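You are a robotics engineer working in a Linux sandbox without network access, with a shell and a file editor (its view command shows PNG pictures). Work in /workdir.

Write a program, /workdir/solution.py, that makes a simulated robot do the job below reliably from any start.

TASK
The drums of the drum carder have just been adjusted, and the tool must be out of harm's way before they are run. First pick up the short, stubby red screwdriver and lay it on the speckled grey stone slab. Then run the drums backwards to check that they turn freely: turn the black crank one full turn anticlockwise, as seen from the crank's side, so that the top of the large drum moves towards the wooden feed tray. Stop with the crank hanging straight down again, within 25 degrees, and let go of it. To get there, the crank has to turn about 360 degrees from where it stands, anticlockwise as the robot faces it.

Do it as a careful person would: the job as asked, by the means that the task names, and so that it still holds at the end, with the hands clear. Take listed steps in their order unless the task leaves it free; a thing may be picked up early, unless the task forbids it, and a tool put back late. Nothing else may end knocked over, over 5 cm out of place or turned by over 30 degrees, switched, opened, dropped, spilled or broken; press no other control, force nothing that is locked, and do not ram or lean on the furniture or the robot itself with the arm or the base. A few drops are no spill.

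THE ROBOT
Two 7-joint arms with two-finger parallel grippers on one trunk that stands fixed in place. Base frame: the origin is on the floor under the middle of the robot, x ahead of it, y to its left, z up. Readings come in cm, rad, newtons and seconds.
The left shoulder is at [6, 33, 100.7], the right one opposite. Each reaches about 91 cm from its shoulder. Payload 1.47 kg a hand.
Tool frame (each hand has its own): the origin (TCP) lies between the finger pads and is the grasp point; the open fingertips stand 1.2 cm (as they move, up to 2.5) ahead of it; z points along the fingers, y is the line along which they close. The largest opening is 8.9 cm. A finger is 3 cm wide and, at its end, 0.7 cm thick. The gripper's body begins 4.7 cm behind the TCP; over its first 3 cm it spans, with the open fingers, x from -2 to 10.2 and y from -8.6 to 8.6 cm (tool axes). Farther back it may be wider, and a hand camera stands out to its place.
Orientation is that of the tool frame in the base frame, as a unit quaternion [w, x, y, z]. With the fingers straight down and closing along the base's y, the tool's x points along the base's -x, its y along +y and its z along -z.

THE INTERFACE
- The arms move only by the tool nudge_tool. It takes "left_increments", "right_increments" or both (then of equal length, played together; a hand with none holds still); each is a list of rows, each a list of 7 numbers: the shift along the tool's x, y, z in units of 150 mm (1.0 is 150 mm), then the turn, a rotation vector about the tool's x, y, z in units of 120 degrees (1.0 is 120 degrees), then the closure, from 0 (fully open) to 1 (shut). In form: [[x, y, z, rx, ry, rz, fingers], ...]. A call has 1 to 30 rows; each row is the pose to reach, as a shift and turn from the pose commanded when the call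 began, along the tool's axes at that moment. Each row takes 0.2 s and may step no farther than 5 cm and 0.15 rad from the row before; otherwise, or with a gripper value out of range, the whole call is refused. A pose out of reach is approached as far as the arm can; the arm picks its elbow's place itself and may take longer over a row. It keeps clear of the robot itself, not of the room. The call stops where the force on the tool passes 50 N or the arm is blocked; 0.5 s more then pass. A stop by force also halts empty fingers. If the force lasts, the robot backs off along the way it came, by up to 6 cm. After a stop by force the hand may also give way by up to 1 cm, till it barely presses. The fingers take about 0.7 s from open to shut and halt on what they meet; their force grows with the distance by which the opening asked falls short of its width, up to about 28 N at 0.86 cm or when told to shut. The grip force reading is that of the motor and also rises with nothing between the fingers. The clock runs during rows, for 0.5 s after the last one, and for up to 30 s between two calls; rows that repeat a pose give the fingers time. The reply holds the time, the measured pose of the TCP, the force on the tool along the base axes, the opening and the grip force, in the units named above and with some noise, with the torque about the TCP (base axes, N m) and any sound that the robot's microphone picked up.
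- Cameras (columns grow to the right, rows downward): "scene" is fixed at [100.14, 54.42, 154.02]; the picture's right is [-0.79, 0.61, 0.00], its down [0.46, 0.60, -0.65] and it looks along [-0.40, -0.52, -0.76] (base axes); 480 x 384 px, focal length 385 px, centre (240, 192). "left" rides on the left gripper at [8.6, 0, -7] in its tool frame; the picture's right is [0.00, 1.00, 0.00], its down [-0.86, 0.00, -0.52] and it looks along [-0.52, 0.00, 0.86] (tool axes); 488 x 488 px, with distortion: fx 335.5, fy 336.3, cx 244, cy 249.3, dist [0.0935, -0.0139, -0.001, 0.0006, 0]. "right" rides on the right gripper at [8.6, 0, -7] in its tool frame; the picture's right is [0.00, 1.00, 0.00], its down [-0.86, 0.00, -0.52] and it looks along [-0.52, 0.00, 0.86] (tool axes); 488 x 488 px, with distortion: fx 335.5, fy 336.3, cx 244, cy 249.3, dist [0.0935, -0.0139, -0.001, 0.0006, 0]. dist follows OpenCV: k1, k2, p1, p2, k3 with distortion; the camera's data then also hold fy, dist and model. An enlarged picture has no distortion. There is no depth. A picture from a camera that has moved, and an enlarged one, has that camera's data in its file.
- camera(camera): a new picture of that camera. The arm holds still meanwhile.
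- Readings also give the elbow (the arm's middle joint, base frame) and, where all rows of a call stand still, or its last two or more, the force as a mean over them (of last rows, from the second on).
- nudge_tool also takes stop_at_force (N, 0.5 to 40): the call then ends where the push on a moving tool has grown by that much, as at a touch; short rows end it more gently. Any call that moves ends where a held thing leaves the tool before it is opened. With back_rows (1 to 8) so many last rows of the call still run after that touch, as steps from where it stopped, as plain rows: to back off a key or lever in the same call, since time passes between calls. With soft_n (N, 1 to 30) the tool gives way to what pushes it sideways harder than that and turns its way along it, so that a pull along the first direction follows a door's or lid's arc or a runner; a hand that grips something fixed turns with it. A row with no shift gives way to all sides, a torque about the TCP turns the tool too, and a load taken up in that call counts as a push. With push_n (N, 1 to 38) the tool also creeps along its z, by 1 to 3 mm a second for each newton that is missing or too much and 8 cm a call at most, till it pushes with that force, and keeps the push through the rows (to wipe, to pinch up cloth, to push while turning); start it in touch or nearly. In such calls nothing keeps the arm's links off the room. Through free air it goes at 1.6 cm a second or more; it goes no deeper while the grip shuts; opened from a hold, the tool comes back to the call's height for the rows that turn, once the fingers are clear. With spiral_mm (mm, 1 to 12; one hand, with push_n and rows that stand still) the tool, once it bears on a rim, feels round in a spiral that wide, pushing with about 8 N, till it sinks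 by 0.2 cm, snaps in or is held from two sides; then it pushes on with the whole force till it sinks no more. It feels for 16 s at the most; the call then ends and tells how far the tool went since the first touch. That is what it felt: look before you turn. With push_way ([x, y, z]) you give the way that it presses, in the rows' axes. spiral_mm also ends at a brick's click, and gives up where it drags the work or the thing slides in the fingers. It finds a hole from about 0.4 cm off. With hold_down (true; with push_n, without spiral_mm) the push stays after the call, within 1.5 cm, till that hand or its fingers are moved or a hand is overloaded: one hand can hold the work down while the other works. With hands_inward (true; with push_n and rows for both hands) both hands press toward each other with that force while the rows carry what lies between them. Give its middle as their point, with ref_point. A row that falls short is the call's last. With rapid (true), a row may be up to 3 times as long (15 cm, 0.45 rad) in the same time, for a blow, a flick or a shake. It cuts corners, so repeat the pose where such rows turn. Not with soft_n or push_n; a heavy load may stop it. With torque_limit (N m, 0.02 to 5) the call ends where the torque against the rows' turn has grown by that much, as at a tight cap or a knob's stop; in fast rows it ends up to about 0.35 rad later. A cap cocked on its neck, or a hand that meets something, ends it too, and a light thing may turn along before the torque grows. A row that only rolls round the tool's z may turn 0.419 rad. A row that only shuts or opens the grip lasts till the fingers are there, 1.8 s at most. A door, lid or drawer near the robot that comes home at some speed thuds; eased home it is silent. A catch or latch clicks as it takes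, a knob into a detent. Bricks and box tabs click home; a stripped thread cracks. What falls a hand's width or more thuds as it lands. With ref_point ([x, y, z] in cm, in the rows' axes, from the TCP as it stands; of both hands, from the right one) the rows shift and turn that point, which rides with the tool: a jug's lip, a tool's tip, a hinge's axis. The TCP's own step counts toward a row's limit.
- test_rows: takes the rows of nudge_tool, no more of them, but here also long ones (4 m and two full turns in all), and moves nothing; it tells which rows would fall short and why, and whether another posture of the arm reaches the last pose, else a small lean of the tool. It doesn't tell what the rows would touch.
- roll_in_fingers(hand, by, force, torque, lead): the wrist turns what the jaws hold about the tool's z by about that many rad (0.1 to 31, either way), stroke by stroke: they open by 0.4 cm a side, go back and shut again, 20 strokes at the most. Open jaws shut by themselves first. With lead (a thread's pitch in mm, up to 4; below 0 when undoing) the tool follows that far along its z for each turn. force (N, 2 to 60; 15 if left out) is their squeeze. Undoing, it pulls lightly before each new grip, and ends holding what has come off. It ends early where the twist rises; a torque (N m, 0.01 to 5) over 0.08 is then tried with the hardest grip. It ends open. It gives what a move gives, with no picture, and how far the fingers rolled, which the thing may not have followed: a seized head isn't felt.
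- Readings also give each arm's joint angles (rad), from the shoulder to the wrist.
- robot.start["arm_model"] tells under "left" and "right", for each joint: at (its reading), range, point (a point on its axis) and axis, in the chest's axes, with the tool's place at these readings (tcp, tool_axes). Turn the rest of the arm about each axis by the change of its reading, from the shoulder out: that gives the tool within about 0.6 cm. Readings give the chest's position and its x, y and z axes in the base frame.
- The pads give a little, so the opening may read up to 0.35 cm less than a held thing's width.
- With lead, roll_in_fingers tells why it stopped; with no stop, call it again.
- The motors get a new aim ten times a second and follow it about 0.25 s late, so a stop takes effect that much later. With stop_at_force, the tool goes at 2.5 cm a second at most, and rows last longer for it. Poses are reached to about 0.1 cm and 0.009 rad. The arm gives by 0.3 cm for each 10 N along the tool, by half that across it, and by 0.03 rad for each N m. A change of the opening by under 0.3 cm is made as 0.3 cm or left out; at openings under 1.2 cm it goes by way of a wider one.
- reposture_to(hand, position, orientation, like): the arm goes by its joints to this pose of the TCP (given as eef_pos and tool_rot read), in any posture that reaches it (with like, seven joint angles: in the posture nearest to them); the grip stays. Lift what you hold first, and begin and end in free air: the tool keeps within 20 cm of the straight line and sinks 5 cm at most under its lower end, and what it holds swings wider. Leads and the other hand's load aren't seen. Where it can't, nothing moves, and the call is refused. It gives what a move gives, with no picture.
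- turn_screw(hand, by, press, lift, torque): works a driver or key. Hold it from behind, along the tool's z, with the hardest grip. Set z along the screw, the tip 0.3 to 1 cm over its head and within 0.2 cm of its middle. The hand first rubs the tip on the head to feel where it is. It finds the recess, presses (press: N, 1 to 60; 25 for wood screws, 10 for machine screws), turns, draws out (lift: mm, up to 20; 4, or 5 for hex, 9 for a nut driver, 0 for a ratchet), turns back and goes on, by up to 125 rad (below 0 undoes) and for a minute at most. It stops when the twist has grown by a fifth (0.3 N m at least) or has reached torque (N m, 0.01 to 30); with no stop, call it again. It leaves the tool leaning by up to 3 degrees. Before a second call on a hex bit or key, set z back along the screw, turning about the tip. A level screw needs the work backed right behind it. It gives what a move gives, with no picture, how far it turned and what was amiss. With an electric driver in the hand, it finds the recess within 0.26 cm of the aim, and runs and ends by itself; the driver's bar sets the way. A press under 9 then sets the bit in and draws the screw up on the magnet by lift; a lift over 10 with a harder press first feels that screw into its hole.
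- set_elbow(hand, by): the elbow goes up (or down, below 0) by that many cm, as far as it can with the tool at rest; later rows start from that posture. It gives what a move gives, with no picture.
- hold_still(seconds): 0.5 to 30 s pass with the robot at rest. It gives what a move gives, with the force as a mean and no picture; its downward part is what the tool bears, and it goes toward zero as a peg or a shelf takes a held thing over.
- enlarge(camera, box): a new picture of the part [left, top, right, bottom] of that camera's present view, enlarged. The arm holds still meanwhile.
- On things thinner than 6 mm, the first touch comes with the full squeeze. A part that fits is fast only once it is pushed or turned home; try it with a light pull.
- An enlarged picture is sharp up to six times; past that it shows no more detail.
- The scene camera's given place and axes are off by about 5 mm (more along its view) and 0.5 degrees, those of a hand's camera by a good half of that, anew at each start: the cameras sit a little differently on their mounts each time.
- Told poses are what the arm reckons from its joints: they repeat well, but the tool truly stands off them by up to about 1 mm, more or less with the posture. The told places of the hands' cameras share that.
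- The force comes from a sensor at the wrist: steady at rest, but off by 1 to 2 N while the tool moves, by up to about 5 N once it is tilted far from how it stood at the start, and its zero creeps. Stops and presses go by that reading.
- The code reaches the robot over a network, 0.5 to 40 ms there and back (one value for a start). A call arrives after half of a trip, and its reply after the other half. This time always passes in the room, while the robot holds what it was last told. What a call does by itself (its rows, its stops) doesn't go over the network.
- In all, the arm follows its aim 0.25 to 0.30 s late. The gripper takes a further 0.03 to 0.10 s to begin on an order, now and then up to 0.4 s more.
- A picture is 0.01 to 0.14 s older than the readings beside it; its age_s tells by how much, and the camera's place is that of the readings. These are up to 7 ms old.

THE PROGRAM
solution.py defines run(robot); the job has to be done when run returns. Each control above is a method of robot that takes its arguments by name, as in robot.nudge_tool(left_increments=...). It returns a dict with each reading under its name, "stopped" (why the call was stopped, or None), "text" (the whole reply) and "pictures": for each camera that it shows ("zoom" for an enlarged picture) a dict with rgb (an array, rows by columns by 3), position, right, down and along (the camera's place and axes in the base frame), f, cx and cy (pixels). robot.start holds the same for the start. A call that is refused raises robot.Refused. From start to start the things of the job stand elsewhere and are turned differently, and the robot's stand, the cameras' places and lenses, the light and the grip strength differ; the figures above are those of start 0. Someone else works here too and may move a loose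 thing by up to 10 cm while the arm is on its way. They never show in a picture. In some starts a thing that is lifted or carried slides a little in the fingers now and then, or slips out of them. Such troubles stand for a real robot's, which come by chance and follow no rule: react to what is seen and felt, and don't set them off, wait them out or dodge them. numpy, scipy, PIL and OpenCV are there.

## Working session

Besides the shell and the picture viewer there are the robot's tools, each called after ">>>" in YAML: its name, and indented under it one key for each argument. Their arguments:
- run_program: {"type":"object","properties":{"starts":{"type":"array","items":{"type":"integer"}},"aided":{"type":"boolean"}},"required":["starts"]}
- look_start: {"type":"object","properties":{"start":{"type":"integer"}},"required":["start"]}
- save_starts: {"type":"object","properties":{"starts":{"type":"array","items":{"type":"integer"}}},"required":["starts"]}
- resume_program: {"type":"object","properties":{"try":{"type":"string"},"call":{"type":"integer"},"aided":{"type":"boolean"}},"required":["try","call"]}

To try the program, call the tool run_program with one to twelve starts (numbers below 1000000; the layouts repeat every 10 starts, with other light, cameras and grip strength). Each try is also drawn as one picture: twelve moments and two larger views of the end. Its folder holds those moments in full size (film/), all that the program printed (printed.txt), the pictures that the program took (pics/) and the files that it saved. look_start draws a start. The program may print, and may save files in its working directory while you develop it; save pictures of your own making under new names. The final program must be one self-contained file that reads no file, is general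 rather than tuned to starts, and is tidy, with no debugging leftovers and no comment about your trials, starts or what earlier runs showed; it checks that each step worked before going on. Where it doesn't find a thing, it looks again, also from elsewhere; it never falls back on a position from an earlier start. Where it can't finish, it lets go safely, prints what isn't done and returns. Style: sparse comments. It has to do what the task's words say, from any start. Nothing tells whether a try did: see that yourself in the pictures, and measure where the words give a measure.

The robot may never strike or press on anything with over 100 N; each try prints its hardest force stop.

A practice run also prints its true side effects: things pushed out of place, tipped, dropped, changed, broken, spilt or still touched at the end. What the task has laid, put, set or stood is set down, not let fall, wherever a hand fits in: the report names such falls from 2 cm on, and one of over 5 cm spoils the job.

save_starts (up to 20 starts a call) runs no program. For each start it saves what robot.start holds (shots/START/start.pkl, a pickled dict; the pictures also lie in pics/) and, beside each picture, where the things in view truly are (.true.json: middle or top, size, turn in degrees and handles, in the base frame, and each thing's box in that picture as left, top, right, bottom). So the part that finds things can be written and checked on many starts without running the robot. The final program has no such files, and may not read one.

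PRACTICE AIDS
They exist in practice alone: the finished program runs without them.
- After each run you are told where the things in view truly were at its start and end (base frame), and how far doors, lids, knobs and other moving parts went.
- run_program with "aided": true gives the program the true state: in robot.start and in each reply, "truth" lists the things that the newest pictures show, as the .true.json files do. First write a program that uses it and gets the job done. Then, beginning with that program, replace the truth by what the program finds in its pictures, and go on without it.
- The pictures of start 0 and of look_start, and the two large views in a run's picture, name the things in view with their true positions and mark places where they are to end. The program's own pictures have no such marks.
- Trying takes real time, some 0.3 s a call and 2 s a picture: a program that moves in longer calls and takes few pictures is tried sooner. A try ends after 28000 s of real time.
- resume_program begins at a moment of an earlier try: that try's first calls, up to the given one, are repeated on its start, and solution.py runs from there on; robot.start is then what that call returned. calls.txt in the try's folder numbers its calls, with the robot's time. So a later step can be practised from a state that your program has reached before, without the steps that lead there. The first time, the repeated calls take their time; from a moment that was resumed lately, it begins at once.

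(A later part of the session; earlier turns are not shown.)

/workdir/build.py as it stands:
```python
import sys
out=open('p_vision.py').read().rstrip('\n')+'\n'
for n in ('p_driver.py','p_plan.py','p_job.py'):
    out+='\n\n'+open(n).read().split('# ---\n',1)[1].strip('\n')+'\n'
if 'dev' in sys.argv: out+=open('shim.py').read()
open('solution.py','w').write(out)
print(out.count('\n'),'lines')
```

```bash
cd /workdir && cat p_driver.py
```

```text
from p_vision import *
# ---


class Screwdriver:
    """Its axis points from the tip to the end of the handle."""

    REST = 1.33
    TIP, COLLAR, END = -4.85, -0.95, 4.66
    HANDLE = np.array([(COLLAR, 0.75), (-0.42, 1.29), (-0.3, 1.29), (0.33, 0.92), (0.82, 0.92), (1.9, 1.33),
                       (3.95, 1.33), (END, 1.0)]).T

    def __init__(self, centre, yaw, pitch=0.0):
        self.centre, self.yaw, self.pitch = np.array(centre, float), yaw, pitch
        self.axes = turned(yaw * UP) @ turned([0, -pitch, 0])
        self.axis = self.axes[:, 0]

    def at(self, along):
        return self.centre + np.multiply.outer(along, self.axis)

    def handle_distance(self, points):
        along, side, up = np.moveaxis((points - self.centre) @ self.axes, -1, 0)
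        off = np.maximum(abs(side), 0.5 * abs(side) + 0.866 * abs(up)) - np.interp(along, *self.HANDLE)
        return np.maximum(off, np.maximum(self.COLLAR - along, along - self.END))

    def distance(self, points):
        """From these points to the whole screwdriver, with its corners rounded out."""
        along = np.clip((points - self.centre) @ self.axis, self.TIP, self.END)
        radius = np.interp(along, [-1.4, -0.85, -0.4, 0.3, 0.8, 1.8], [0.3, 1.5, 1.5, 1.1, 1.1, 1.55])
        return np.linalg.norm(points - self.at(along), axis=-1) - radius

    def surface(self):
        ring = arc(0, (0, 0), 1.4, np.arange(0, 360, 45)) @ self.axes.T
        return np.vstack([self.at(np.linspace(self.TIP, self.COLLAR, 4))] + [self.at(x) + ring for x in (-0.4, 2, self.END)])

    def gap_to(self, other):
        ends = np.array([self.TIP, self.END])
        return np.linalg.norm(self.at(ends) - other.at(ends), axis=1).max()


def redness(colours):
    return colours @ np.array([1, -1.5, 0.5], np.float32)


def red_outlines(view):
    """Outlines of the patches that have the handle's brick red."""
    red = redness(view.log)
    mask = morphed(red > 0.3, cv2.MORPH_OPEN, 1).astype(np.uint8)
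    outlines = []
    for contour in cv2.findContours(mask, cv2.RETR_EXTERNAL, cv2.CHAIN_APPROX_NONE)[0]:
        if cv2.contourArea(contour) > 30:
            patch = cv2.fillPoly(0 * mask, [contour], 1) > 0
            if np.median(red[patch]) < 0.73 and np.median(view.log[patch, 0]) > 4.2:
                outlines.append(contour[:, 0].astype(float))
    return outlines


def outline_rays(view, outline):
    """Rays through the part of an outline that nothing cuts off, set on the edge to a fraction of a pixel."""
    outward = unit(np.roll(outline, 3, 0) - np.roll(outline, -3, 0) + 1e-9)[:, ::-1] * [1, -1]
    outward *= np.sign(((outline - outline.mean(0)) * outward).sum())
    colours = np.exp(sample(view.log, outline[:, None] + np.linspace(-2, 3.5, 12)[:, None] * outward[:, None]))
    change = colours[:, :1] - colours[:, -1:]
    share = np.clip(((colours - colours[:, -1:]) * change).sum(-1) / ((change ** 2).sum(-1) + 1), 0, 1)
    edge = outline + (share.sum(1, keepdims=True) / 2 - 2.25) * outward
    free = view.shows(edge + 2 * outward)
    return view.rays(edge[free][::max(1, len(outline) // 90)]) if free.mean() > 0.55 else None


def fit_handle(view, outline, ground):
    """The screwdriver whose handle has this outline, and how badly it fits."""
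    level = ground.height(view.on_level(outline, ground.bench + 4).mean(0)) + Screwdriver.REST
    level = ground.height(view.on_level(outline, level).mean(0)) + Screwdriver.REST
    rim = view.on_level(outline, level)
    _, sides, angle = cv2.minAreaRect(rim[:, :2].astype(np.float32))
    rays = outline_rays(view, outline) if 3 < max(sides) < 14 and 1.5 < min(sides) < 8 else None
    if rays is None:
        return None, np.inf
    slack = max(1.0, np.ptp(outline, axis=0).max() / 80)

    def fitted(build, guess):
        def misses(change):
            driver = build(guess + change)
            depths = (rays @ (driver.at(1.7) - view.eye))[:, None] + np.linspace(-3.6, 3.6, 49)
            gaps = driver.handle_distance(view.eye + depths[..., None] * rays[:, None]).min(1)
            return gaps / depths[:, 24] * view.focal[0] / slack

        fit = least_squares(misses, 0 * guess, loss="cauchy", max_nfev=30, ftol=1e-3)
        return build(guess + fit.x), fit.cost / len(rays)

    yaws = np.radians(angle + np.arange(0, 360, 90))
    flat, cost = min((fitted(lambda p: Screwdriver([p[0], p[1], level], p[2]),
                             np.r_[(rim.mean(0) - 1.9 * heading(yaw))[:2], yaw]) for yaw in yaws), key=itemgetter(1))
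    if cost < 0.3:
        return flat, cost
    half_width = np.sqrt(np.linalg.eigvalsh(np.cov(rays.T))[1])
    middle = view.eye + unit(rays.mean(0)) * 1.15 / half_width
    loose, loose_cost = min((fitted(lambda p: Screwdriver(p[:3], *p[3:]), np.r_[middle - 1.9 * heading(yaw), yaw, pitch])
                             for yaw in yaws for pitch in (-0.3, 0.3)), key=itemgetter(1))
    propped = loose.gap_to(flat) > 1.2 and -1 < loose.centre[2] - ground.bench < 16 and abs(loose.pitch) < 1
    return (loose, loose_cost) if propped and loose_cost < 0.5 * cost else (flat, cost)


def shows_handle(view, driver):
    """Whether the view is red where this screwdriver's handle should be."""
    pixels = view.project(driver.at(np.linspace(-0.3, 4.2, 16)))
    red = redness(sample(view.log, pixels))[view.shows(pixels)] > 0.3
    return len(red) > 0 and red.mean() > 0.8


def morphed(mask, operation, radius):
    kernel = cv2.getStructuringElement(cv2.MORPH_ELLIPSE, (2 * radius + 1,) * 2)
    return cv2.morphologyEx(mask.astype(np.uint8), operation, kernel) > 0


class Ground:
    """The bench from above, with what one view shows of the slab."""

    CELL, CORNER, SLAB_THICKNESS = 0.4, np.array([15.0, -50.0]), 1.6

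    def __init__(self, view, carder):
        self.carder, self.bench = carder, carder.origin[2]
        self.top = self.bench + self.SLAB_THICKNESS
        cells = np.stack(np.meshgrid(np.arange(240), np.arange(300)), -1)
        self.places = np.dstack([self.CORNER + self.CELL * cells, np.full(cells.shape[:2], self.top)])
        pixels = view.project(self.places)
        colours = sample(view.log, pixels)
        light = colours.mean(-1)
        known = view.shows(pixels) & ((self.places - view.eye) @ view.axes[:, 2] > 3) & (redness(colours) < 0.25)
        known = morphed(known, cv2.MORPH_ERODE, 1)
        grain = np.minimum(abs(light - cv2.medianBlur(light, 5)) * 1000, 255)
        if view.hand:
            grain[light > np.log(240)] = 60  # glare wipes out the speckles
        self.speckle = cv2.medianBlur(grain.astype(np.uint8), 9)
        stone = known & (abs(colours[..., 0] - colours[..., 2]) < 0.33) & (abs(colours[..., 1] - light) < 0.1)
        stone &= (cv2.medianBlur(light, 5) > 4.35) & (self.speckle > 20)
        sight = view.eye - self.places[stone]
        sight = self.places[stone] + sight / sight[:, 2:] * np.arange(3, 19, 3)[:, None, None]
        stone[stone] = (carder.clearance(sight).min(0) > 1) & ~carder.covers(sight[0])
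        stone = morphed(morphed(stone, cv2.MORPH_CLOSE, 2), cv2.MORPH_OPEN, 2)
        self.stone = stone | (~known & morphed(stone, cv2.MORPH_CLOSE, 14))
        self.bare = morphed(known & ~stone, cv2.MORPH_OPEN, 3)

    def height(self, points):
        cells = np.clip(np.rint((points[..., :2] - self.CORNER) / self.CELL), 0, [239, 299]).astype(int)
        beside = np.where(self.stone[cells[..., 1], cells[..., 0]], self.top, self.bench)
        return np.where(self.carder.covers(points), self.bench + Carder.TRAY_FLOOR, beside)

    def slab_middle(self):
        count, labels = cv2.connectedComponents(morphed(self.stone, cv2.MORPH_OPEN, 4).astype(np.uint8))
        patches = [labels == label for label in range(1, count)]
        for patch in sorted(patches, key=np.sum, reverse=True):
            hull = cv2.convexHull(cv2.findNonZero(patch.astype(np.uint8)))
            moments = cv2.moments(hull)
            area = moments["m00"]
            if 150 < area * self.CELL ** 2 < 560 and patch.sum() > 0.65 * area and np.median(self.speckle[patch]) > 32:
                return np.r_[self.CORNER + self.CELL * np.array([moments["m10"], moments["m01"]]) / area, self.top]
        return None

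    def carries(self, driver, margin):
        """Whether there is stone all round the screwdriver, as far as this view shows."""
        body = driver.at(np.linspace(driver.TIP + 1, driver.END, 6))
        near = np.linalg.norm(self.places[..., None, :2] - body[:, :2], axis=-1).min(-1) < margin
        return self.stone[near].mean() > 0.4 and not self.bare[near].any()


def find_crank(view, carder):
    """The crank's angle, anticlockwise from straight down, or None."""
    angles = np.radians(np.arange(-180, 180, 0.5))
    grip = np.stack([carder.crank_point(angles, along) for along in np.linspace(-3, -8.5, 8)], 1)
    arm = np.stack([carder.crank_point(angles, -radius / 9, radius) for radius in np.linspace(3.5, 9, 5)], 1)
    contrasts = []
    for part, half_width in ((grip, 0.95), (arm, 1.1)):
        across = unit(np.cross(part[:, -1:] - part[:, :1], part - view.eye))
        offsets = half_width * np.array([-1.45, 1.45, -0.7, 0.7])[:, None]
        pixels = view.project(part[:, :, None] + offsets * across[:, :, None])
        light = sample(view.log, pixels).mean(-1)
        contrasts.append(np.clip(light[..., :2] - light[..., 2:], -0.5, 0.5).mean(-1) * view.shows(pixels).all(-1))
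    score = gaussian_filter1d(np.hstack(contrasts).mean(1), 3, mode="wrap")
    return angles[score.argmax()] if score.max() > 0.2 else None
```

```bash
cd /workdir && cat p_plan.py
```

```text
from p_driver import *
# ---


def aimed(azimuth, tilt, lean=0.0):
    """The tool's axes with the camera toward the azimuth and the fingers tilted that way from straight down."""
    angles = np.stack(np.broadcast_arrays(azimuth, np.negative(lean), np.negative(tilt)), -1)
    return Rot.from_euler("ZXY", angles).as_matrix() * [1, -1, -1]


def swing_and_twist(rotation):
    """Splits the tool's axes into a turn about the vertical and a swing of the fingers from straight down."""
    axis = np.cross(-UP, rotation[..., 2])
    swing = unit(axis + 1e-12) * np.arccos(np.clip(-rotation[..., 2:, 2], -1, 1))
    twist = turned(-swing) @ rotation
    return swing, np.arctan2(twist[..., 1, 0], twist[..., 0, 0])


@lru_cache
def hand_points(opening):
    """Points on the fingers and on the rest of the hand, in the tool frame."""
    finger = finger_points(opening)
    body = [lattice((-x, x), (-5.1, 5.1), (z, z), gap=1.3) for z, x in ((-4.7, 2), (-6, 2.3), (-8.5, 2.7), (-12, 3.2))]
    body += [lattice((-5.5, -3), (-1.7, 1.7), (-12, -8.2), gap=1.8), lattice((7.4, 10.9), (-1.4, 1.4), (-10, -6.4), gap=2)]
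    body += [arc(z, (0, 0), 4.4, np.arange(0, 360, 36))[:, ::-1] for z in (-15, -19, -24)]
    return np.vstack([finger, finger * [1, -1, 1]]), np.vstack(body)


def placed(points, positions, rotations):
    return positions[:, None] + points @ rotations.transpose(0, 2, 1)


def way_out(rotation):
    """The direction in which the fingers come and go: between up and back, along their pads."""
    up = unit(UP - rotation[..., 2:, 1] * rotation[..., 1])
    return unit(up - rotation[..., 2])


def shortfall(value, least):
    return np.maximum(least - value, 0)


class Arm:
    """Tells how well tool poses suit an arm."""

    def __init__(self, hand, start):
        model = start["arm_model"][hand]
        self.hand = hand
        self.shoulder = start["chest position"] + np.array(model["point"][0]) @ start["chest axes"]
        self.roll_sense = -np.sign(np.dot(model["axis"][-1], model["tool_axes"][2]))

    def bearing(self, position):
        away = position - self.shoulder
        return np.arctan2(away[..., 1], away[..., 0])

    def wrist(self, positions, rotations):
        fingers = rotations[..., 2]
        inward = self.shoulder - positions
        return positions - 24.7 * fingers + 7.6 * unit(inward - fingers * (inward * fingers).sum(-1, keepdims=True))

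    def reach_left(self, positions, rotations):
        return 64.9 - np.linalg.norm(self.wrist(positions, rotations) - self.shoulder, axis=-1)

    def strain(self, positions, rotations, carder):
        """Zero where the arm reaches the pose with its last joint in range and its forearm off the carder."""
        twist = abs(wrapped(swing_and_twist(rotations)[1] - self.bearing(positions)))
        wrist = self.wrist(positions, rotations)
        inward = unit(self.shoulder - wrist)
        forearm = wrist + np.linspace(0, 24, 5)[:, None, None] * (inward + 0.2 * UP)
        bulge = 5.2 + 4 * abs(unit(np.cross(rotations[..., 2], inward))[:, 2])
        room = np.minimum(carder.clearance(forearm).min(0), wrist[:, 2] - carder.origin[2] - 3) - bulge
        return (0.3 * shortfall(self.reach_left(positions, rotations), 0.6) + 3 * shortfall(-twist, -2.4)
                + 0.3 * shortfall(room, 0))


def evolve(score, low, high):
    """The best row between the bounds, by differential evolution."""
    rows = rng.uniform(low, high, (500, len(low)))
    scores = score(rows)
    for _ in range(36):
        best = np.argsort(-scores)[:36]
        rows, scores = rows[best], scores[best]
        first, second, third = rows[rng.integers(len(rows), size=(3, 48))]
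        trials = np.clip(first + rng.uniform(0.3, 1.0, (48, 1)) * (second - third), low, high)
        rows, scores = np.vstack([rows, trials]), np.r_[scores, score(trials)]
    return rows[scores.argmax()]


@dataclass(frozen=True)
class Pinch:
    """A kind of grip: the stretch of the screwdriver that it takes and the widths that go with it."""

    stretch: tuple
    opening: float
    held: tuple
    camera_side: int = 1

    def fits(self, width):
        return self.held[0] < width < self.held[1]


PINCHES = [Pinch((-4.4, -1.3), opening, (0.3, 0.95)) for opening in (1.3, 1.7, 2.3, 3.1)]
PINCHES += [Pinch((1.5, 4.2), 4.6, (1.9, 3.4), side) for side in (1, -1)]


@dataclass
class Grasp:
    pinch: Pinch
    shape: np.ndarray
    position: np.ndarray
    rotation: np.ndarray
    held: Screwdriver
    hold: float
    score: float


def rate_grasps(arm, pinch, shapes, driver, ground, slab):
    """Poses and scores for rows of (place along the screwdriver, tilt, lean, skew); below zero won't do."""
    along, tilt, lean, skew = shapes.T
    fingers, body = hand_points(pinch.opening)
    tip, side = tip_ahead(pinch.held[0]), pinch.camera_side
    rotations = driver.axes @ aimed(skew, tilt, lean) * [side, side, 1]
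    axes = driver.axes @ turned(skew[:, None] * UP)
    up = np.cross(rotations[..., 1], axes[..., 0]) * side
    positions = driver.at(along) - 1.2 * up - tip * rotations[..., 2]
    tips = placed(fingers, positions, rotations)
    sunk = shortfall((tips[..., 2] - ground.height(tips)).min(1), 0.15 + tip - tip_ahead(pinch.opening))
    positions += up * (sunk / np.maximum(up[:, 2], 0.3))[:, None]

    # The screwdriver swings into line with the pads as they close.
    def in_line(stations):
        return driver.at(along)[:, None] + (stations - along[:, None])[..., None] * axes[:, None, :, 0]

    taken = (in_line(np.linspace(*pinch.stretch, 16)) - positions[:, None]) @ rotations
    inset = np.minimum(1.5 - abs(taken[..., 0]), tip - 0.1 - taken[..., 2])
    hold = np.clip(inset, 0, 0.6).mean(1) * np.ptp(pinch.stretch)
    swung = (ground.carder.clearance(in_line(np.array([-4.6, -0.6, 2, 4]))) - [0.3, 1.4, 1.4, 1.4]).min(1)

    points = placed(np.vstack([fingers, body]), positions, rotations)
    tips, rest = points[:, :len(fingers)], points[:, len(fingers):]
    out = way_out(rotations)[:, None]
    room = np.min([ground.carder.clearance(points + back * out).min(1) + 0.03 * back for back in (0, 1.5, 4)], 0)
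    room = np.minimum(room, (rest[..., 2] - ground.height(rest)).min(1) - 1)
    spare = np.min([driver.distance(tips + back * out).min(1) for back in (0, 0.8)], 0)
    if pinch.stretch[1] < driver.COLLAR:
        nose = ((placed(fingers[fingers[:, 2] > tip - 0.5] * [1, 0, 1], positions, rotations)
                 - driver.at(along)[:, None]) @ axes)
        nose = driver.centre + (nose + along[:, None, None] * [1, 0, 0]) @ driver.axes.T
        spare = np.minimum(spare, driver.handle_distance(nose).min(1))

    onward = 8.0
    if slab is not None:
        swing = np.arccos(-rotations[:, 2, 2])
        onward = arm.reach_left(slab - 2 * heading(arm.bearing(slab)), aimed(arm.bearing(slab), swing))
    merit = (3 + np.minimum(hold, 0.9) + np.minimum(room, 0.9) + 1.5 * np.minimum(spare, 0.6) + np.minimum(swung, 0.2)
             + 0.12 * np.minimum(arm.reach_left(positions, rotations), 3) + 0.03 * np.clip(onward, -10, 8)
             - 0.6 * abs(skew) - 0.25 * abs(lean) - 0.1 * abs(tilt - 0.4 * side))
    fault = (shortfall(room, 0.1) + shortfall(spare, 0.22) + 3 * shortfall(hold, 0.1) + shortfall(swung, -0.5)
             + arm.strain(positions, rotations, ground.carder))
    return positions, rotations, hold, np.where(fault > 0, -fault, merit)


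def plan_grasp(arm, driver, ground, slab, failed=()):
    """The best grasp of the screwdriver that is unlike those that failed, or None."""
    def best_of(pinch):
        def score(shapes):
            scores = rate_grasps(arm, pinch, shapes, driver, ground, slab)[-1]
            for other in failed:
                alike = (other.pinch.stretch == pinch.stretch) & (abs(shapes - other.shape)[:, 1:].max(1) < 0.25)
                scores[alike & (scores > 0)] *= 0.7
            return scores

        shape = evolve(score, (pinch.stretch[0] - 1, -1.1, -0.75, -0.7), (pinch.stretch[1] + 0.5, 1.3, 0.75, 0.7))
        (position,), (rotation,), (hold,), _ = rate_grasps(arm, pinch, shape[None], driver, ground, slab)
        held = Screwdriver(driver.at(shape[0]), driver.yaw + shape[3], driver.pitch)
        held.centre = held.at(-shape[0])
        return Grasp(pinch, shape, position, rotation, held, hold, score(shape[None])[0])

    best = max(map(best_of, PINCHES), key=lambda grasp: grasp.score)
    return best if best.score > 0 else None


@dataclass
class Drag:
    hand: str
    position: np.ndarray
    rotation: np.ndarray
    way: np.ndarray
    score: float


def rate_drags(arm, shapes, driver, way, ground):
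    """Poses and scores for rows of (place along the screwdriver, swing in x and y, twist, share of the way)."""
    along, twist, share = shapes[:, [0, 3, 4]].T
    rotations = turned(shapes[:, 1:4] * [1, 1, 0]) @ aimed(twist + arm.bearing(driver.centre), 0.0)
    points = placed(np.vstack(hand_points(0.0)), np.zeros((len(shapes), 3)), rotations)
    lowness = np.exp((points[..., 2:].min(1, keepdims=True) - points[..., 2:]) / 0.03)
    tops = driver.at(along) + np.outer(np.interp(along, *driver.HANDLE), UP)
    positions = tops - (points * lowness).sum(1) / lowness.sum(1)
    points += positions[:, None]
    drawn = np.outer(share, way)
    steps = [0 * drawn, drawn / 2, drawn, drawn + UP, UP + 0 * drawn, UP + 3 * way_out(rotations)]
    room = np.min([ground.carder.clearance(points + step[:, None]).min(1) for step in steps], 0)
    merit = (3 + np.minimum(room, 1.2) + 1.5 * share + 0.15 * np.minimum(arm.reach_left(positions, rotations), 3)
             - 0.5 * np.linalg.norm(shapes[:, 1:3], axis=1) - 0.1 * abs(twist) - 0.1 * abs(along - 2))
    fault = shortfall(room, 0.25) + sum(arm.strain(positions + step, rotations, ground.carder) for step in (0, drawn))
    return positions, rotations, np.where(fault > 0, -fault, merit)


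def plan_drag(arms, driver, way, ground):
    """How shut fingers can press on the handle and draw it along the way, or None."""
    def best_of(arm):
        shape = evolve(lambda shapes: rate_drags(arm, shapes, driver, way, ground)[-1],
                       (-0.4, -1.25, -1.25, -1.7, 0.3), (3.4, 1.25, 1.25, 1.7, 1))
        (position,), (rotation,), (score,) = rate_drags(arm, shape[None], driver, way, ground)
        return Drag(arm.hand, position, rotation, shape[4] * way, score)

    best = max(map(best_of, arms), key=lambda drag: drag.score * (1.15 if drag.hand == "left" else 1))
    return best if best.score > 0 else None


def plan_laying(arm, grasp, slab, carder):
    """The tool's pose that lays the held screwdriver level near the slab's middle, and how it then lies; or None."""
    spots = slab + [0 * UP, *(radius * heading(angle) for radius in (1.5, 3, 4.5) for angle in np.arange(8) * np.pi / 4)]
    turns = np.radians(np.arange(-180, 180, 6))
    index, turn = (grid.ravel() for grid in np.meshgrid(np.arange(len(spots)), turns))
    centres, yaws = spots[index] + Screwdriver.REST * UP, grasp.held.yaw + turn
    carried = turned(yaws[:, None] * UP) @ grasp.held.axes.T
    positions, rotations = centres + carried @ (grasp.position - grasp.held.centre), carried @ grasp.rotation
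    points = placed(np.vstack(hand_points(grasp.pinch.opening)), positions, rotations)
    positions[:, 2] += shortfall(points[..., 2].min(1), slab[2] + 0.1)
    body = placed(np.outer([-4.6, -0.6, 2, 4], [1, 0, 0]), centres, turned(yaws[:, None] * UP))
    room = np.minimum(carder.clearance(points).min(1), carder.clearance(body).min(1) - 1.5)
    merit = (0.5 * np.minimum(room, 3) + 0.2 * np.minimum(arm.reach_left(positions, rotations), 4)
             - 0.6 * abs(turn) - 0.15 * ((spots[index] - slab) ** 2).sum(1))
    merit[(room < 0.15) | (arm.strain(positions, rotations, carder) > 0)] = -np.inf
    k = merit.argmax()
    return (positions[k], rotations[k], Screwdriver(centres[k], yaws[k])) if merit[k] > -np.inf else None


def plan_look(arm, spot, azimuth, carder):
    """A pose from which the hand's camera has the spot in view beyond the fingers."""
    back = np.arange(12, 40, 2.0)
    positions = spot + 15 * UP - np.outer(back, heading(azimuth))
    rotations = aimed(azimuth, np.arctan2(back, 26) + 0.36)
    room = carder.clearance(placed(np.vstack(hand_points(OPEN)), positions, rotations)).min(1)
    usable = np.flatnonzero((room > 2) & (arm.strain(positions, rotations, carder) == 0))
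    return (positions[usable[0]], rotations[usable[0]]) if len(usable) else None
```

```bash
cd /workdir && cat p_job.py
```

```text
from p_plan import *
# ---


class Unfinished(Exception):
    """A step that could not be done."""


class Slipped(Exception):
    """The screwdriver has left the fingers."""


class Body:
    """Moves the arms, works the fingers and takes the pictures."""

    def __init__(self, robot):
        self.robot, self.readings = robot, robot.start
        self.arms = {hand: Arm(hand, robot.start) for hand in HANDS}
        self.opening = dict.fromkeys(HANDS, OPEN)

    def pose(self, hand):
        return tool_pose(self.readings, hand)

    def width(self, hand):
        return self.readings[hand + "_width"]

    def view(self, camera):
        picture = self.robot.camera(camera=camera)["pictures"][camera]
        return View(picture, camera, self.readings) if camera in HANDS else View(picture)

    def play(self, hand, start, positions, rotations, **options):
        """One call from the pose commanded last through these poses; tells whether it ran to its end."""
        shifts = (positions - start[0]) @ start[1] / 15
        turns = Rot.from_matrix(start[1].T @ rotations).as_rotvec() / np.radians(120)
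        rows = np.column_stack([shifts, turns, np.full(len(shifts), 1 - self.opening[hand] / OPEN)])
        self.readings = self.robot.nudge_tool(**{hand + "_increments": rows.tolist()}, **options)
        return not self.readings["stopped"]

    def set_fingers(self, hand, opening):
        self.opening[hand] = opening
        for _ in range(3):
            position, rotation = self.pose(hand)
            if self.play(hand, (position, rotation), np.array([position] * 4), np.array([rotation] * 4)):
                return

    def reposture(self, hand, position, rotation):
        """Goes there with the elbow up and all joints far from their stops."""
        orientation = np.roll(Rot.from_matrix(rotation).as_quat(), 1)
        self.readings = self.robot.reposture_to(hand=hand, position=position.tolist(), orientation=orientation.tolist(),
                                                like=[0, 0.15, 0, 1.7, 0, 1.2, 0])

    def route(self, hand, position, rotation, lift, step):
        """Poses on the way to a goal, by way of points that far out from both ends."""
        arm, (start, facing) = self.arms[hand], self.pose(hand)
        swings, twists = swing_and_twist(np.array([facing, rotation]))
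        bearings = arm.bearing(np.array([start, position]))
        # Twists are counted as the last joint is wound, so that the tool never turns through its stop.
        wound = np.array([arm.roll_sense * self.readings[hand + "_joint angles"][-1], 0])
        twists = bearings + wound + wrapped(twists - bearings - wound)
        ends = np.column_stack([[start, position], swings, twists])
        lifted = ends + np.pad(lift * way_out(np.array([facing, rotation])), ((0, 0), (0, 4)))
        poses = []
        for first, last in chain(ends[0], *lifted, ends[1]) if lift else [ends]:
            change = last - first
            count = max(np.linalg.norm(change[:3]) / step, (np.linalg.norm(change[3:6]) + abs(change[6])) / 0.11)
            poses += list(np.linspace(first, last, int(count) + 2)[1:])
        poses = np.array(poses)
        return poses[:, :3], turned(poses[:, 3:6]) @ aimed(poses[:, 6], 0.0)

    def move(self, hand, position, rotation, lift=0, step=3.5, **options):
        """Tells whether the tool got there."""
        positions, rotations = self.route(hand, position, rotation, lift, step)
        for rows in np.array_split(np.arange(len(positions)), len(positions) // 21 + 1):
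            if not self.play(hand, self.pose(hand), positions[rows], rotations[rows], **options):
                return False
            there, facing = self.pose(hand)
            askew = Rot.from_matrix(facing.T @ rotations[rows[-1]]).magnitude()
            if np.linalg.norm(there - positions[rows[-1]]) > 1 or askew > 0.035:
                return False
        return True

    def travel(self, hand, position, rotation, carder, load=(), step=3.5):
        """Moves by the lowest way that keeps the hand and its load clear of the carder and the bench."""
        points = np.vstack([*hand_points(round(self.width(hand), 1)), *load])

        def crowding(lift):
            positions, rotations = self.route(hand, position, rotation, lift, 0.8)
            swept = placed(points, positions, rotations)
            room = np.minimum(carder.clearance(swept), swept[..., 2] - carder.origin[2] - Ground.SLAB_THICKNESS).min(1)
            near_ends = [room[end] + 0.3 * np.linalg.norm(positions - positions[end], axis=1) for end in (0, -1)]
            return shortfall(room, np.minimum(np.minimum(*near_ends), 2.5) - 0.2).max()

        return self.move(hand, position, rotation, min((0, 2, 4, 7, 10, 15, 22), key=crowding), step)


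class Job:
    def __init__(self, robot):
        self.body = Body(robot)
        self.carder = self.mounts = self.slab = self.grasp = None
        self.carder_views = {}
        self.failed_grasps = []

    def go(self, hand, position, rotation, opening=None):
        """Travels there; the fingers narrow before the way and widen after it."""
        if opening is not None and opening < self.body.opening[hand]:
            self.body.set_fingers(hand, opening)
        if not any(self.body.travel(hand, position, rotation, self.carder) for _ in range(2)):
            raise Unfinished(f"the {hand} arm did not get where it had to")
        if opening is not None and opening > self.body.opening[hand]:
            self.body.set_fingers(hand, opening)

    def rest_pose(self, hand):
        return self.body.arms[hand].shoulder + [46, 0, 18], aimed(0.0, 0.2)

    def park(self, hand):
        self.go(hand, *self.rest_pose(hand))

    def raise_hands(self):
        for hand in HANDS:
            position, rotation = self.body.pose(hand)
            self.body.move(hand, np.r_[position[:2], self.rest_pose(hand)[0][2]], rotation)
            try:
                self.body.reposture(hand, *self.rest_pose(hand))
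            except self.body.robot.Refused:
                self.park(hand)

    def look(self, hand, survey=None):
        """A picture from the hand; the first one of a survey's name also goes into the fit of the carder."""
        view = self.body.view(hand)
        if survey and survey not in self.carder_views:
            views = {**self.carder_views, survey: view}
            carder, mounts, found = fit_carder(self.carder, self.mounts, views.values(), 0.5)
            if found > 0.75:
                self.carder, self.mounts, self.carder_views = carder, mounts, views
        return view.mounted(self.mounts[hand])

    def find_carder(self):
        start = self.body.readings
        scene = View(start["pictures"]["scene"])
        views = [View(start["pictures"][hand], hand, start) for hand in HANDS]
        mounts = {view.hand: find_mount(view) for view in views}
        for sideways in (6, -12, 6):
            fits = []
            for guess in guess_carders(scene):
                fits.append(fit_carder(guess, mounts, views, 1.5))
                if fits[-1][2] > 0.88:
                    break
            carder, fitted_mounts, found = max(fits, key=itemgetter(2))
            if found > 0.75:
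                self.carder, self.mounts = carder, fitted_mounts
                self.carder_views = {view.hand: view for view in views}
                self.slab = Ground(scene, carder).slab_middle()
                return
            for hand in HANDS:
                position, rotation = self.body.pose(hand)
                self.body.move(hand, position + [-2, sideways, 5], rotation)
            scene, views = self.body.view("scene"), [self.body.view(hand) for hand in HANDS]
        raise Unfinished("the carder was not found")

    def looks_at(self, spots):
        """Takes the left hand to a view of each spot in turn."""
        arm, seen = self.body.arms["left"], []
        for spot in spots:
            if any(np.linalg.norm(spot - other) < 4 for other in seen):
                continue
            seen.append(spot)
            azimuth, survey = arm.bearing(spot), None
            if self.carder.covers(spot):
                spot = self.carder.to_base([self.carder.to_own(spot)[0], 25, 6])
                azimuth, survey = self.carder.place[3], "tray"
            pose = plan_look(arm, spot, azimuth, self.carder)
            if pose and self.body.travel("left", *pose, self.carder):
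                yield self.look("left", survey)

    def bench_spots(self):
        """A sweep of the bench beside the tray."""
        return self.carder.to_base([(x, y, 1.3) for x, y in ((16, 36), (-2, 36), (-6, 22), (-20, 22), (-18, 38), (-30, 32))])

    def find_slab(self, views):
        """Brings the slab's place up to date by the first view that shows it."""
        for view in views:
            middle = Ground(view, self.carder).slab_middle()
            if middle is not None:
                self.slab = middle
                return True
        return False

    def screwdriver_in(self, view, near):
        ground = Ground(view, self.carder)
        fits = [fit_handle(view, outline, ground) for outline in red_outlines(view)]
        drivers = [driver for driver, cost in fits if cost < 0.75]
        return min(drivers, key=lambda driver: np.linalg.norm(driver.centre - near), default=None), ground

    def red_spots(self, near):
        """Where the scene camera shows red of about the handle's size, the nearest first."""
        view = self.body.view("scene")
        ground, spots = Ground(view, self.carder), []
        for outline in red_outlines(view):
            level = ground.height(view.on_level(outline, ground.bench + 6).mean(0)) + Screwdriver.REST
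            rim = view.on_level(outline, level)
            if np.ptp(rim, axis=0).max() < 12:
                spots.append(rim.mean(0))
        return sorted(spots, key=lambda spot: np.linalg.norm(spot - near))

    def find_screwdriver(self, near, from_here):
        def spots():
            yield near
            yield from self.red_spots(near)[:3]
            yield from self.carder.to_base([(x, 23, 6) for x in (10, 17, 24)])
            yield from self.bench_spots()

        def views():
            if from_here:
                yield self.look("left")
            yield from self.looks_at(spots())

        for view in views():
            driver, ground = self.screwdriver_in(view, near)
            if driver:
                return driver, ground
        raise Unfinished("the screwdriver was not found")

    def back_out(self, hand, distance):
        position, rotation = self.body.pose(hand)
        self.body.move(hand, position + distance * way_out(rotation), rotation, step=2)

    def draw_out(self, driver, ground):
        """Draws the screwdriver with a fingertip to where it is easier to take; tells where that is."""
        goal = (14.5, 23, 0) if self.carder.covers(driver.centre) else (0, 37, 0)
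        way = (self.carder.to_base(goal) - driver.centre) * [1, 1, 0]
        way *= min(1, 10 / np.linalg.norm(way))
        drag = plan_drag(self.body.arms.values(), driver, way, ground) if np.linalg.norm(way) > 1 else None
        if drag is None:
            return None
        hand, rotation = drag.hand, drag.rotation
        if hand == "right":
            self.park("left")
        self.go(hand, drag.position + UP + 6 * way_out(rotation), rotation, 0.0)
        if (self.body.move(hand, drag.position + 1.2 * UP, rotation, step=0.5, stop_at_force=4)
                and not self.body.move(hand, drag.position - 0.6 * UP, rotation, step=0.25, stop_at_force=3)):
            self.body.move(hand, self.body.pose(hand)[0] + drag.way, rotation, step=0.4,
                           push_n=4, push_way=(-UP @ rotation).tolist())
        self.body.move(hand, self.body.pose(hand)[0] + UP, rotation, step=0.3)
        self.back_out(hand, 6)
        if hand == "right":
            self.park("right")
        return driver.centre + drag.way

    def pick_up(self, grasp, driver):
        """Closes in step by step, watching the screwdriver; tells whether the fingers have it."""
        out, shift = way_out(grasp.rotation), np.zeros(3)
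        self.go("left", grasp.position + 7 * out, grasp.rotation, grasp.pinch.opening)
        for back in (7, 2.2, 0):
            goal = grasp.position + shift + back * out
            if back < 7:
                self.body.move("left", goal, grasp.rotation, step=0.5, stop_at_force=5)
            view = self.look("left")
            seen = self.screwdriver_in(view, driver.centre)[0]
            in_place = seen.gap_to(driver) < (0.6 if back else 1.0) if seen else shows_handle(view, driver)
            if not in_place:
                break
            if np.linalg.norm(self.body.pose("left")[0] - goal) > 0.9:
                self.failed_grasps.append(grasp)
                break
            if seen:
                shift = (seen.at(grasp.shape[0]) - driver.at(grasp.shape[0])) * [1, 1, 0]
        else:
            self.body.set_fingers("left", 0.0)
            if grasp.pinch.fits(self.body.width("left")):
                self.grasp = grasp
                return True
            self.failed_grasps.append(grasp)
            self.body.set_fingers("left", grasp.pinch.opening)
        self.back_out("left", 8 - back)
        return False

    def check_hold(self):
        if self.body.readings["stopped"]:
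            self.body.set_fingers("left", 0.0)
        if not self.grasp.pinch.fits(self.body.width("left")):
            raise Slipped

    def lift(self):
        self.back_out("left", 4)
        self.check_hold()

    def carry(self, position, rotation):
        load = (self.grasp.held.surface() - self.grasp.position) @ self.grasp.rotation
        for _ in range(3):
            arrived = self.body.travel("left", position, rotation, self.carder, load, step=2)
            self.check_hold()
            if arrived:
                return
        raise Unfinished("the way was blocked with the screwdriver in the hand")

    def touch_down(self, position, rotation):
        """Lowers the screwdriver till it bears on what is under it."""
        for force in (4, 10):
            self.body.move("left", position - 0.4 * UP, rotation, step=0.4, stop_at_force=force)
            self.check_hold()
            if self.body.pose("left")[0][2] < position[2] + 0.5:
                return

    def release(self):
        self.body.set_fingers("left", self.grasp.pinch.opening)
        self.grasp = None
        self.back_out("left", 10)

    def lay_on_slab(self):
        """Carries the screwdriver to the slab, which it keeps an eye on, and sets it down; tells where."""
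        def views():
            yield self.look("left")
            yield self.body.view("scene")
            self.carry(position + 16 * way_out(rotation), rotation)
            yield self.look("left")

        def over_stone():
            return tries_left == 0 or Ground(self.look("left"), self.carder).carries(laid, 1 + 0.4 * tries_left)

        self.lift()
        for tries_left in range(5, -1, -1):
            aimed_at = self.slab
            laying = plan_laying(self.body.arms["left"], self.grasp, aimed_at, self.carder)
            if laying is None:
                raise Unfinished("the slab is out of reach")
            position, rotation, laid = laying
            self.carry(position + 4 * UP, rotation)
            if not self.find_slab(views()) or np.linalg.norm(self.slab - aimed_at) > (2.5 if tries_left > 2 else 4):
                continue
            self.body.move("left", position + 1.2 * UP, rotation, step=0.7, stop_at_force=8)
            self.check_hold()
            if over_stone():
                self.touch_down(position, rotation)
                if over_stone():
                    self.release()
                    return laid.centre
            self.lift()
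        raise Unfinished("no clear place on the slab was found")

    def lies_on_slab(self, driver, ground):
        middle = ground.slab_middle()
        central = middle is not None and np.linalg.norm(middle - driver.centre) < 4
        return abs(driver.pitch) < 0.15 and (central or ground.carries(driver, 1.8))

    def put_screwdriver_away(self):
        if self.slab is None and not self.find_slab(self.looks_at(self.bench_spots())):
            raise Unfinished("the slab was not found")
        near, from_here, laid, drags = self.carder.to_base([15, 23, 6]), False, False, 0
        for _ in range(16):
            driver, ground = self.find_screwdriver(near, from_here)
            if laid and self.lies_on_slab(driver, ground):
                self.park("left")
                return
            near, from_here, laid = driver.centre, True, False
            grasp = plan_grasp(self.body.arms["left"], driver, ground, self.slab, self.failed_grasps)
            if drags < 5 and (grasp is None or grasp.hold < 0.3):
                drawn_to = self.draw_out(driver, ground)
                if drawn_to is not None:
                    near, from_here, drags = drawn_to, False, drags + 1
                    continue
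            if grasp is None:
                raise Unfinished("the screwdriver lies where the fingers cannot get at it")
            try:
                if self.pick_up(grasp, driver):
                    near, laid = self.lay_on_slab(), True
            except Slipped:
                near = self.body.pose("left")[0]
                near[2] = ground.height(near) + Screwdriver.REST
                self.release()
        raise Unfinished("the screwdriver did not come to lie on the slab")

    def crank_pose(self, angles):
        """The right hand's pose on the crank's grip, from above and leaning away from the carder."""
        rotation = aimed(self.carder.place[3] + np.pi, np.radians(-15))
        return self.carder.crank_point(angles, -7.2) - 1.1 * rotation[:, 2], rotation

    def measure_crank(self, expected):
        """The crank's angle, counted so that it is nearest to the expected one."""
        (grip,), rotation = self.crank_pose(expected)
        (lowest,), _ = self.crank_pose(0.0)
        for position in (np.r_[grip[:2], max(lowest[2] + 28, grip[2] + 14)], grip - 12 * rotation[:, 2], lowest + 36 * UP):
            self.go("right", position, rotation)
            angle = find_crank(self.look("right", "crank"), self.carder)
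            if angle is not None:
                return expected + wrapped(angle - expected)
        raise Unfinished("the crank was not found")

    def wind(self, angle, goal):
        """Takes the crank's grip, turns it toward the goal and lets go; tells how far the hand got."""
        (grip,), rotation = self.crank_pose(angle)
        self.go("right", grip - 12 * rotation[:, 2], rotation, 4.4)
        self.body.move("right", grip - 3 * rotation[:, 2], rotation, step=2)
        if self.body.move("right", grip, rotation, step=0.5, stop_at_force=8):
            self.body.set_fingers("right", 0.0)
            stops = np.linspace(angle, goal, int(abs(goal - angle) / 0.8) + 2)
            for first, last in chain(*stops):
                if not 1.2 < self.body.width("right") < 2.8:
                    break
                positions = self.crank_pose(np.linspace(first, last, 10))[0]
                angle = last
                if not self.body.play("right", (positions[0], rotation), positions[1:], np.array([rotation] * 9),
                                      stop_at_force=20):
                    break
            self.body.set_fingers("right", 4.4)
        self.body.move("right", self.body.pose("right")[0] - 12 * rotation[:, 2], rotation, step=2)
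        return angle

    def turn_crank(self):
        angle = self.measure_crank(0.0)
        goal = 2 * np.pi + np.clip(angle, -0.2, 0.2)
        for _ in range(4):
            angle = self.measure_crank(self.wind(angle, goal))
            if abs(angle - goal) < 0.12:
                self.park("right")
                return
        raise Unfinished(f"the crank stands {abs(np.degrees(goal - angle)):.0f} degrees off a full turn")

    def let_go(self):
        """Puts a held screwdriver back where it was taken, frees the crank and raises the hands."""
        if self.grasp:
            with suppress(Slipped, Unfinished):
                self.carry(self.grasp.position + 4 * way_out(self.grasp.rotation), self.grasp.rotation)
            with suppress(Slipped):
                self.touch_down(self.grasp.position, self.grasp.rotation)
            self.release()
        if self.body.opening["right"] < self.body.width("right") - 1:
            self.body.set_fingers("right", 4.4)
            self.back_out("right", 10)
        for hand in HANDS if self.carder else ():
            self.park(hand)


def run(robot):
    job = Job(robot)
    to_do = ["lay the screwdriver on the slab", "turn the crank once anticlockwise"]
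    try:
        job.find_carder()
        job.raise_hands()
        for step in (job.put_screwdriver_away, job.turn_crank):
            step()
            to_do.pop(0)
    except (Unfinished, robot.Refused) as trouble:
        with suppress(Unfinished, robot.Refused):
            job.let_go()
        print(f"Not done: {'; '.join(to_do)} ({trouble}).")
```

```bash
cd /workdir && cat shim.py summ.py && python3 build.py dev
```

```text
import functools, pickle, time, traceback
np.set_printoptions(precision=2, suppress=True, linewidth=200)
def _log(*a):
    with open('log.txt', 'a') as f: print(*a, file=f)
def _s(x):
    if isinstance(x, Grasp): return f'G[{x.pinch.stretch[0]:.1f} w{x.pinch.opening} s{x.pinch.camera_side} {x.shape[0]:.1f} {np.degrees(x.shape[1:]).round()} hold {x.hold:.2f} sc {x.score:.2f}]'
    if isinstance(x, Drag): return f'DR[{x.hand} way {x.way @ _J.carder.axes} z {x.rotation[:,2] @ _J.carder.axes} at {_J.carder.to_own(x.position)} sc {x.score:.1f}]'
    if isinstance(x, Screwdriver): return f'D[{x.centre} own {_J.carder.to_own(x.centre)} yaw {np.degrees(x.yaw):.1f} pitch {np.degrees(x.pitch):.1f}]'
    if isinstance(x, Carder): return f'C[{x.origin} {np.degrees(x.place[3]):.2f}]'
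    if isinstance(x, (Ground, View, Job, Body, Arm, dict)): return '.'
    if isinstance(x, (tuple, list)): return '(' + ', '.join(map(_s, x)) + ')'
    if isinstance(x, np.ndarray) and x.ndim > 1: return '#'
    if isinstance(x, float): return f'{x:.2f}'
    return str(x)
def _wrap(owner, name, args=True):
    f = getattr(owner, name) if owner else globals()[name]
    @functools.wraps(f)
    def g(*a, **k):
        try: r = f(*a, **k)
        except Exception as e:
            _log(name, 'RAISED', repr(e)); raise
        _log(name, _s(a) if args else '', '->', _s(r)); return r
    setattr(owner, name, g) if owner else globals().__setitem__(name, g)
for _n in ('fit_carder', 'fit_handle', 'plan_grasp', 'plan_laying', 'plan_drag', 'find_crank', 'shows_handle'): _wrap(None, _n, False)
for _n in ('slab_middle', 'carries'): _wrap(Ground, _n, False)
for _n in ('pick_up', 'lay_on_slab', 'draw_out', 'measure_crank', 'wind', 'red_spots'): _wrap(Job, _n, False)
_play, _view, _init, _run, _move = Body.play, Body.view, Job.__init__, run, Body.move
def _p(self, hand, start, positions, rotations, **o):
    r = _play(self, hand, start, positions, rotations, **o); R = self.readings
    _log(f"   {R['clock']:.1f} {hand[0]} n{len(positions)} {positions[-1]} err {np.linalg.norm(self.pose(hand)[0]-positions[-1]):.2f} w {self.width(hand)} F {R[hand+'_force']} {o.get('stop_at_force','')} q {np.array(R[hand+'_joint angles'][:3]).round(1)} {R['stopped'] or ''}")
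    return r
_count = [0]
def _v(self, camera):
    o = self.robot.camera(camera=camera); picture = o['pictures'][camera]; _count[0] += 1
    T = {t['name']: t for t in o.get('truth') or []}
    _log('view', _count[0], camera, *[f"TRUE {n[:6]} {T[n]['centre']} yaw {T[n].get('yaw')} tilt {T[n].get('tilt')}" for n in ('stubby screwdriver', 'granite slab') if n in T])
    pickle.dump({'pic': picture, 'cam': camera, 'last': {k: v for k, v in self.readings.items() if k != 'pictures'}, 'truth': o.get('truth'),
                 'place': _J.carder and _J.carder.place, 'mounts': _J.mounts}, open(f'v{_count[0]:02d}.pkl', 'wb'))
    return View(picture, camera, self.readings) if camera in HANDS else View(picture)
def _i(self, robot):
    global _J
    _J = self; _init(self, robot)
def _m(self, hand, position, rotation, lift=0, step=3.5, **o):
    if lift: _log('   lift', lift)
    return _move(self, hand, position, rotation, lift, step, **o)
Body.play, Body.view, Job.__init__, Body.move = _p, _v, _i, _m
def run(robot):
    try: _run(robot)
    except Exception:
        _log(traceback.format_exc()); raise
import sys,glob,re
for d in sorted(glob.glob(f'runs/{sys.argv[1]}_start*')):
    L=open(d+'/log.txt').read().splitlines(); out=[]; last=None; slab=None
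    for l in L:
        m=re.search(r'TRUE granit \[([^\]]*)\]',l)
        if m and m[1]!=slab: slab=m[1]; out.append(f'slab({slab[:-6]})')
        if l.startswith('fit_handle') and 'own' in l: last=re.sub(' +',' ',re.search(r'own \[([^\]]*)\] yaw (\S+)',l).expand(r'\1 y\2'))
        if l.startswith('plan_grasp'): out.append(f'@{last} '+re.sub(' +',' ',l[15:]))
        if l.startswith(('pick_up','lay_on','draw_out')): out.append(l[:4]+(':'+l.split('RAISED')[1] if 'RAISED' in l else ':F' if 'False' in l or 'None' in l else ''))
        if l.startswith('plan_drag'): out.append(re.sub(' +',' ',l[14:].split(' z ')[0]))
        if l.startswith('carries') and 'False' in l: out.append('notcarried')
        if l.startswith('slab_middle') and 'None' in l: out.append('noslab')
        if l.startswith('red_spots'): out.append('search')
        if l.startswith('measure_crank'): out.append('crank'+l.split('->')[-1])
        if 'stopped' in l and not re.search(r'\] [34] q.*stopped.*as was asked',l): out.append('STOP['+l.split()[0]+' '+l.split('):')[1][:28]+']')
        if 'Traceback' in l: out.append('CRASH')
    print(d[5:],' '.join(out),open(d+'/printed.txt').read()[:200].strip())
1251 lines
```

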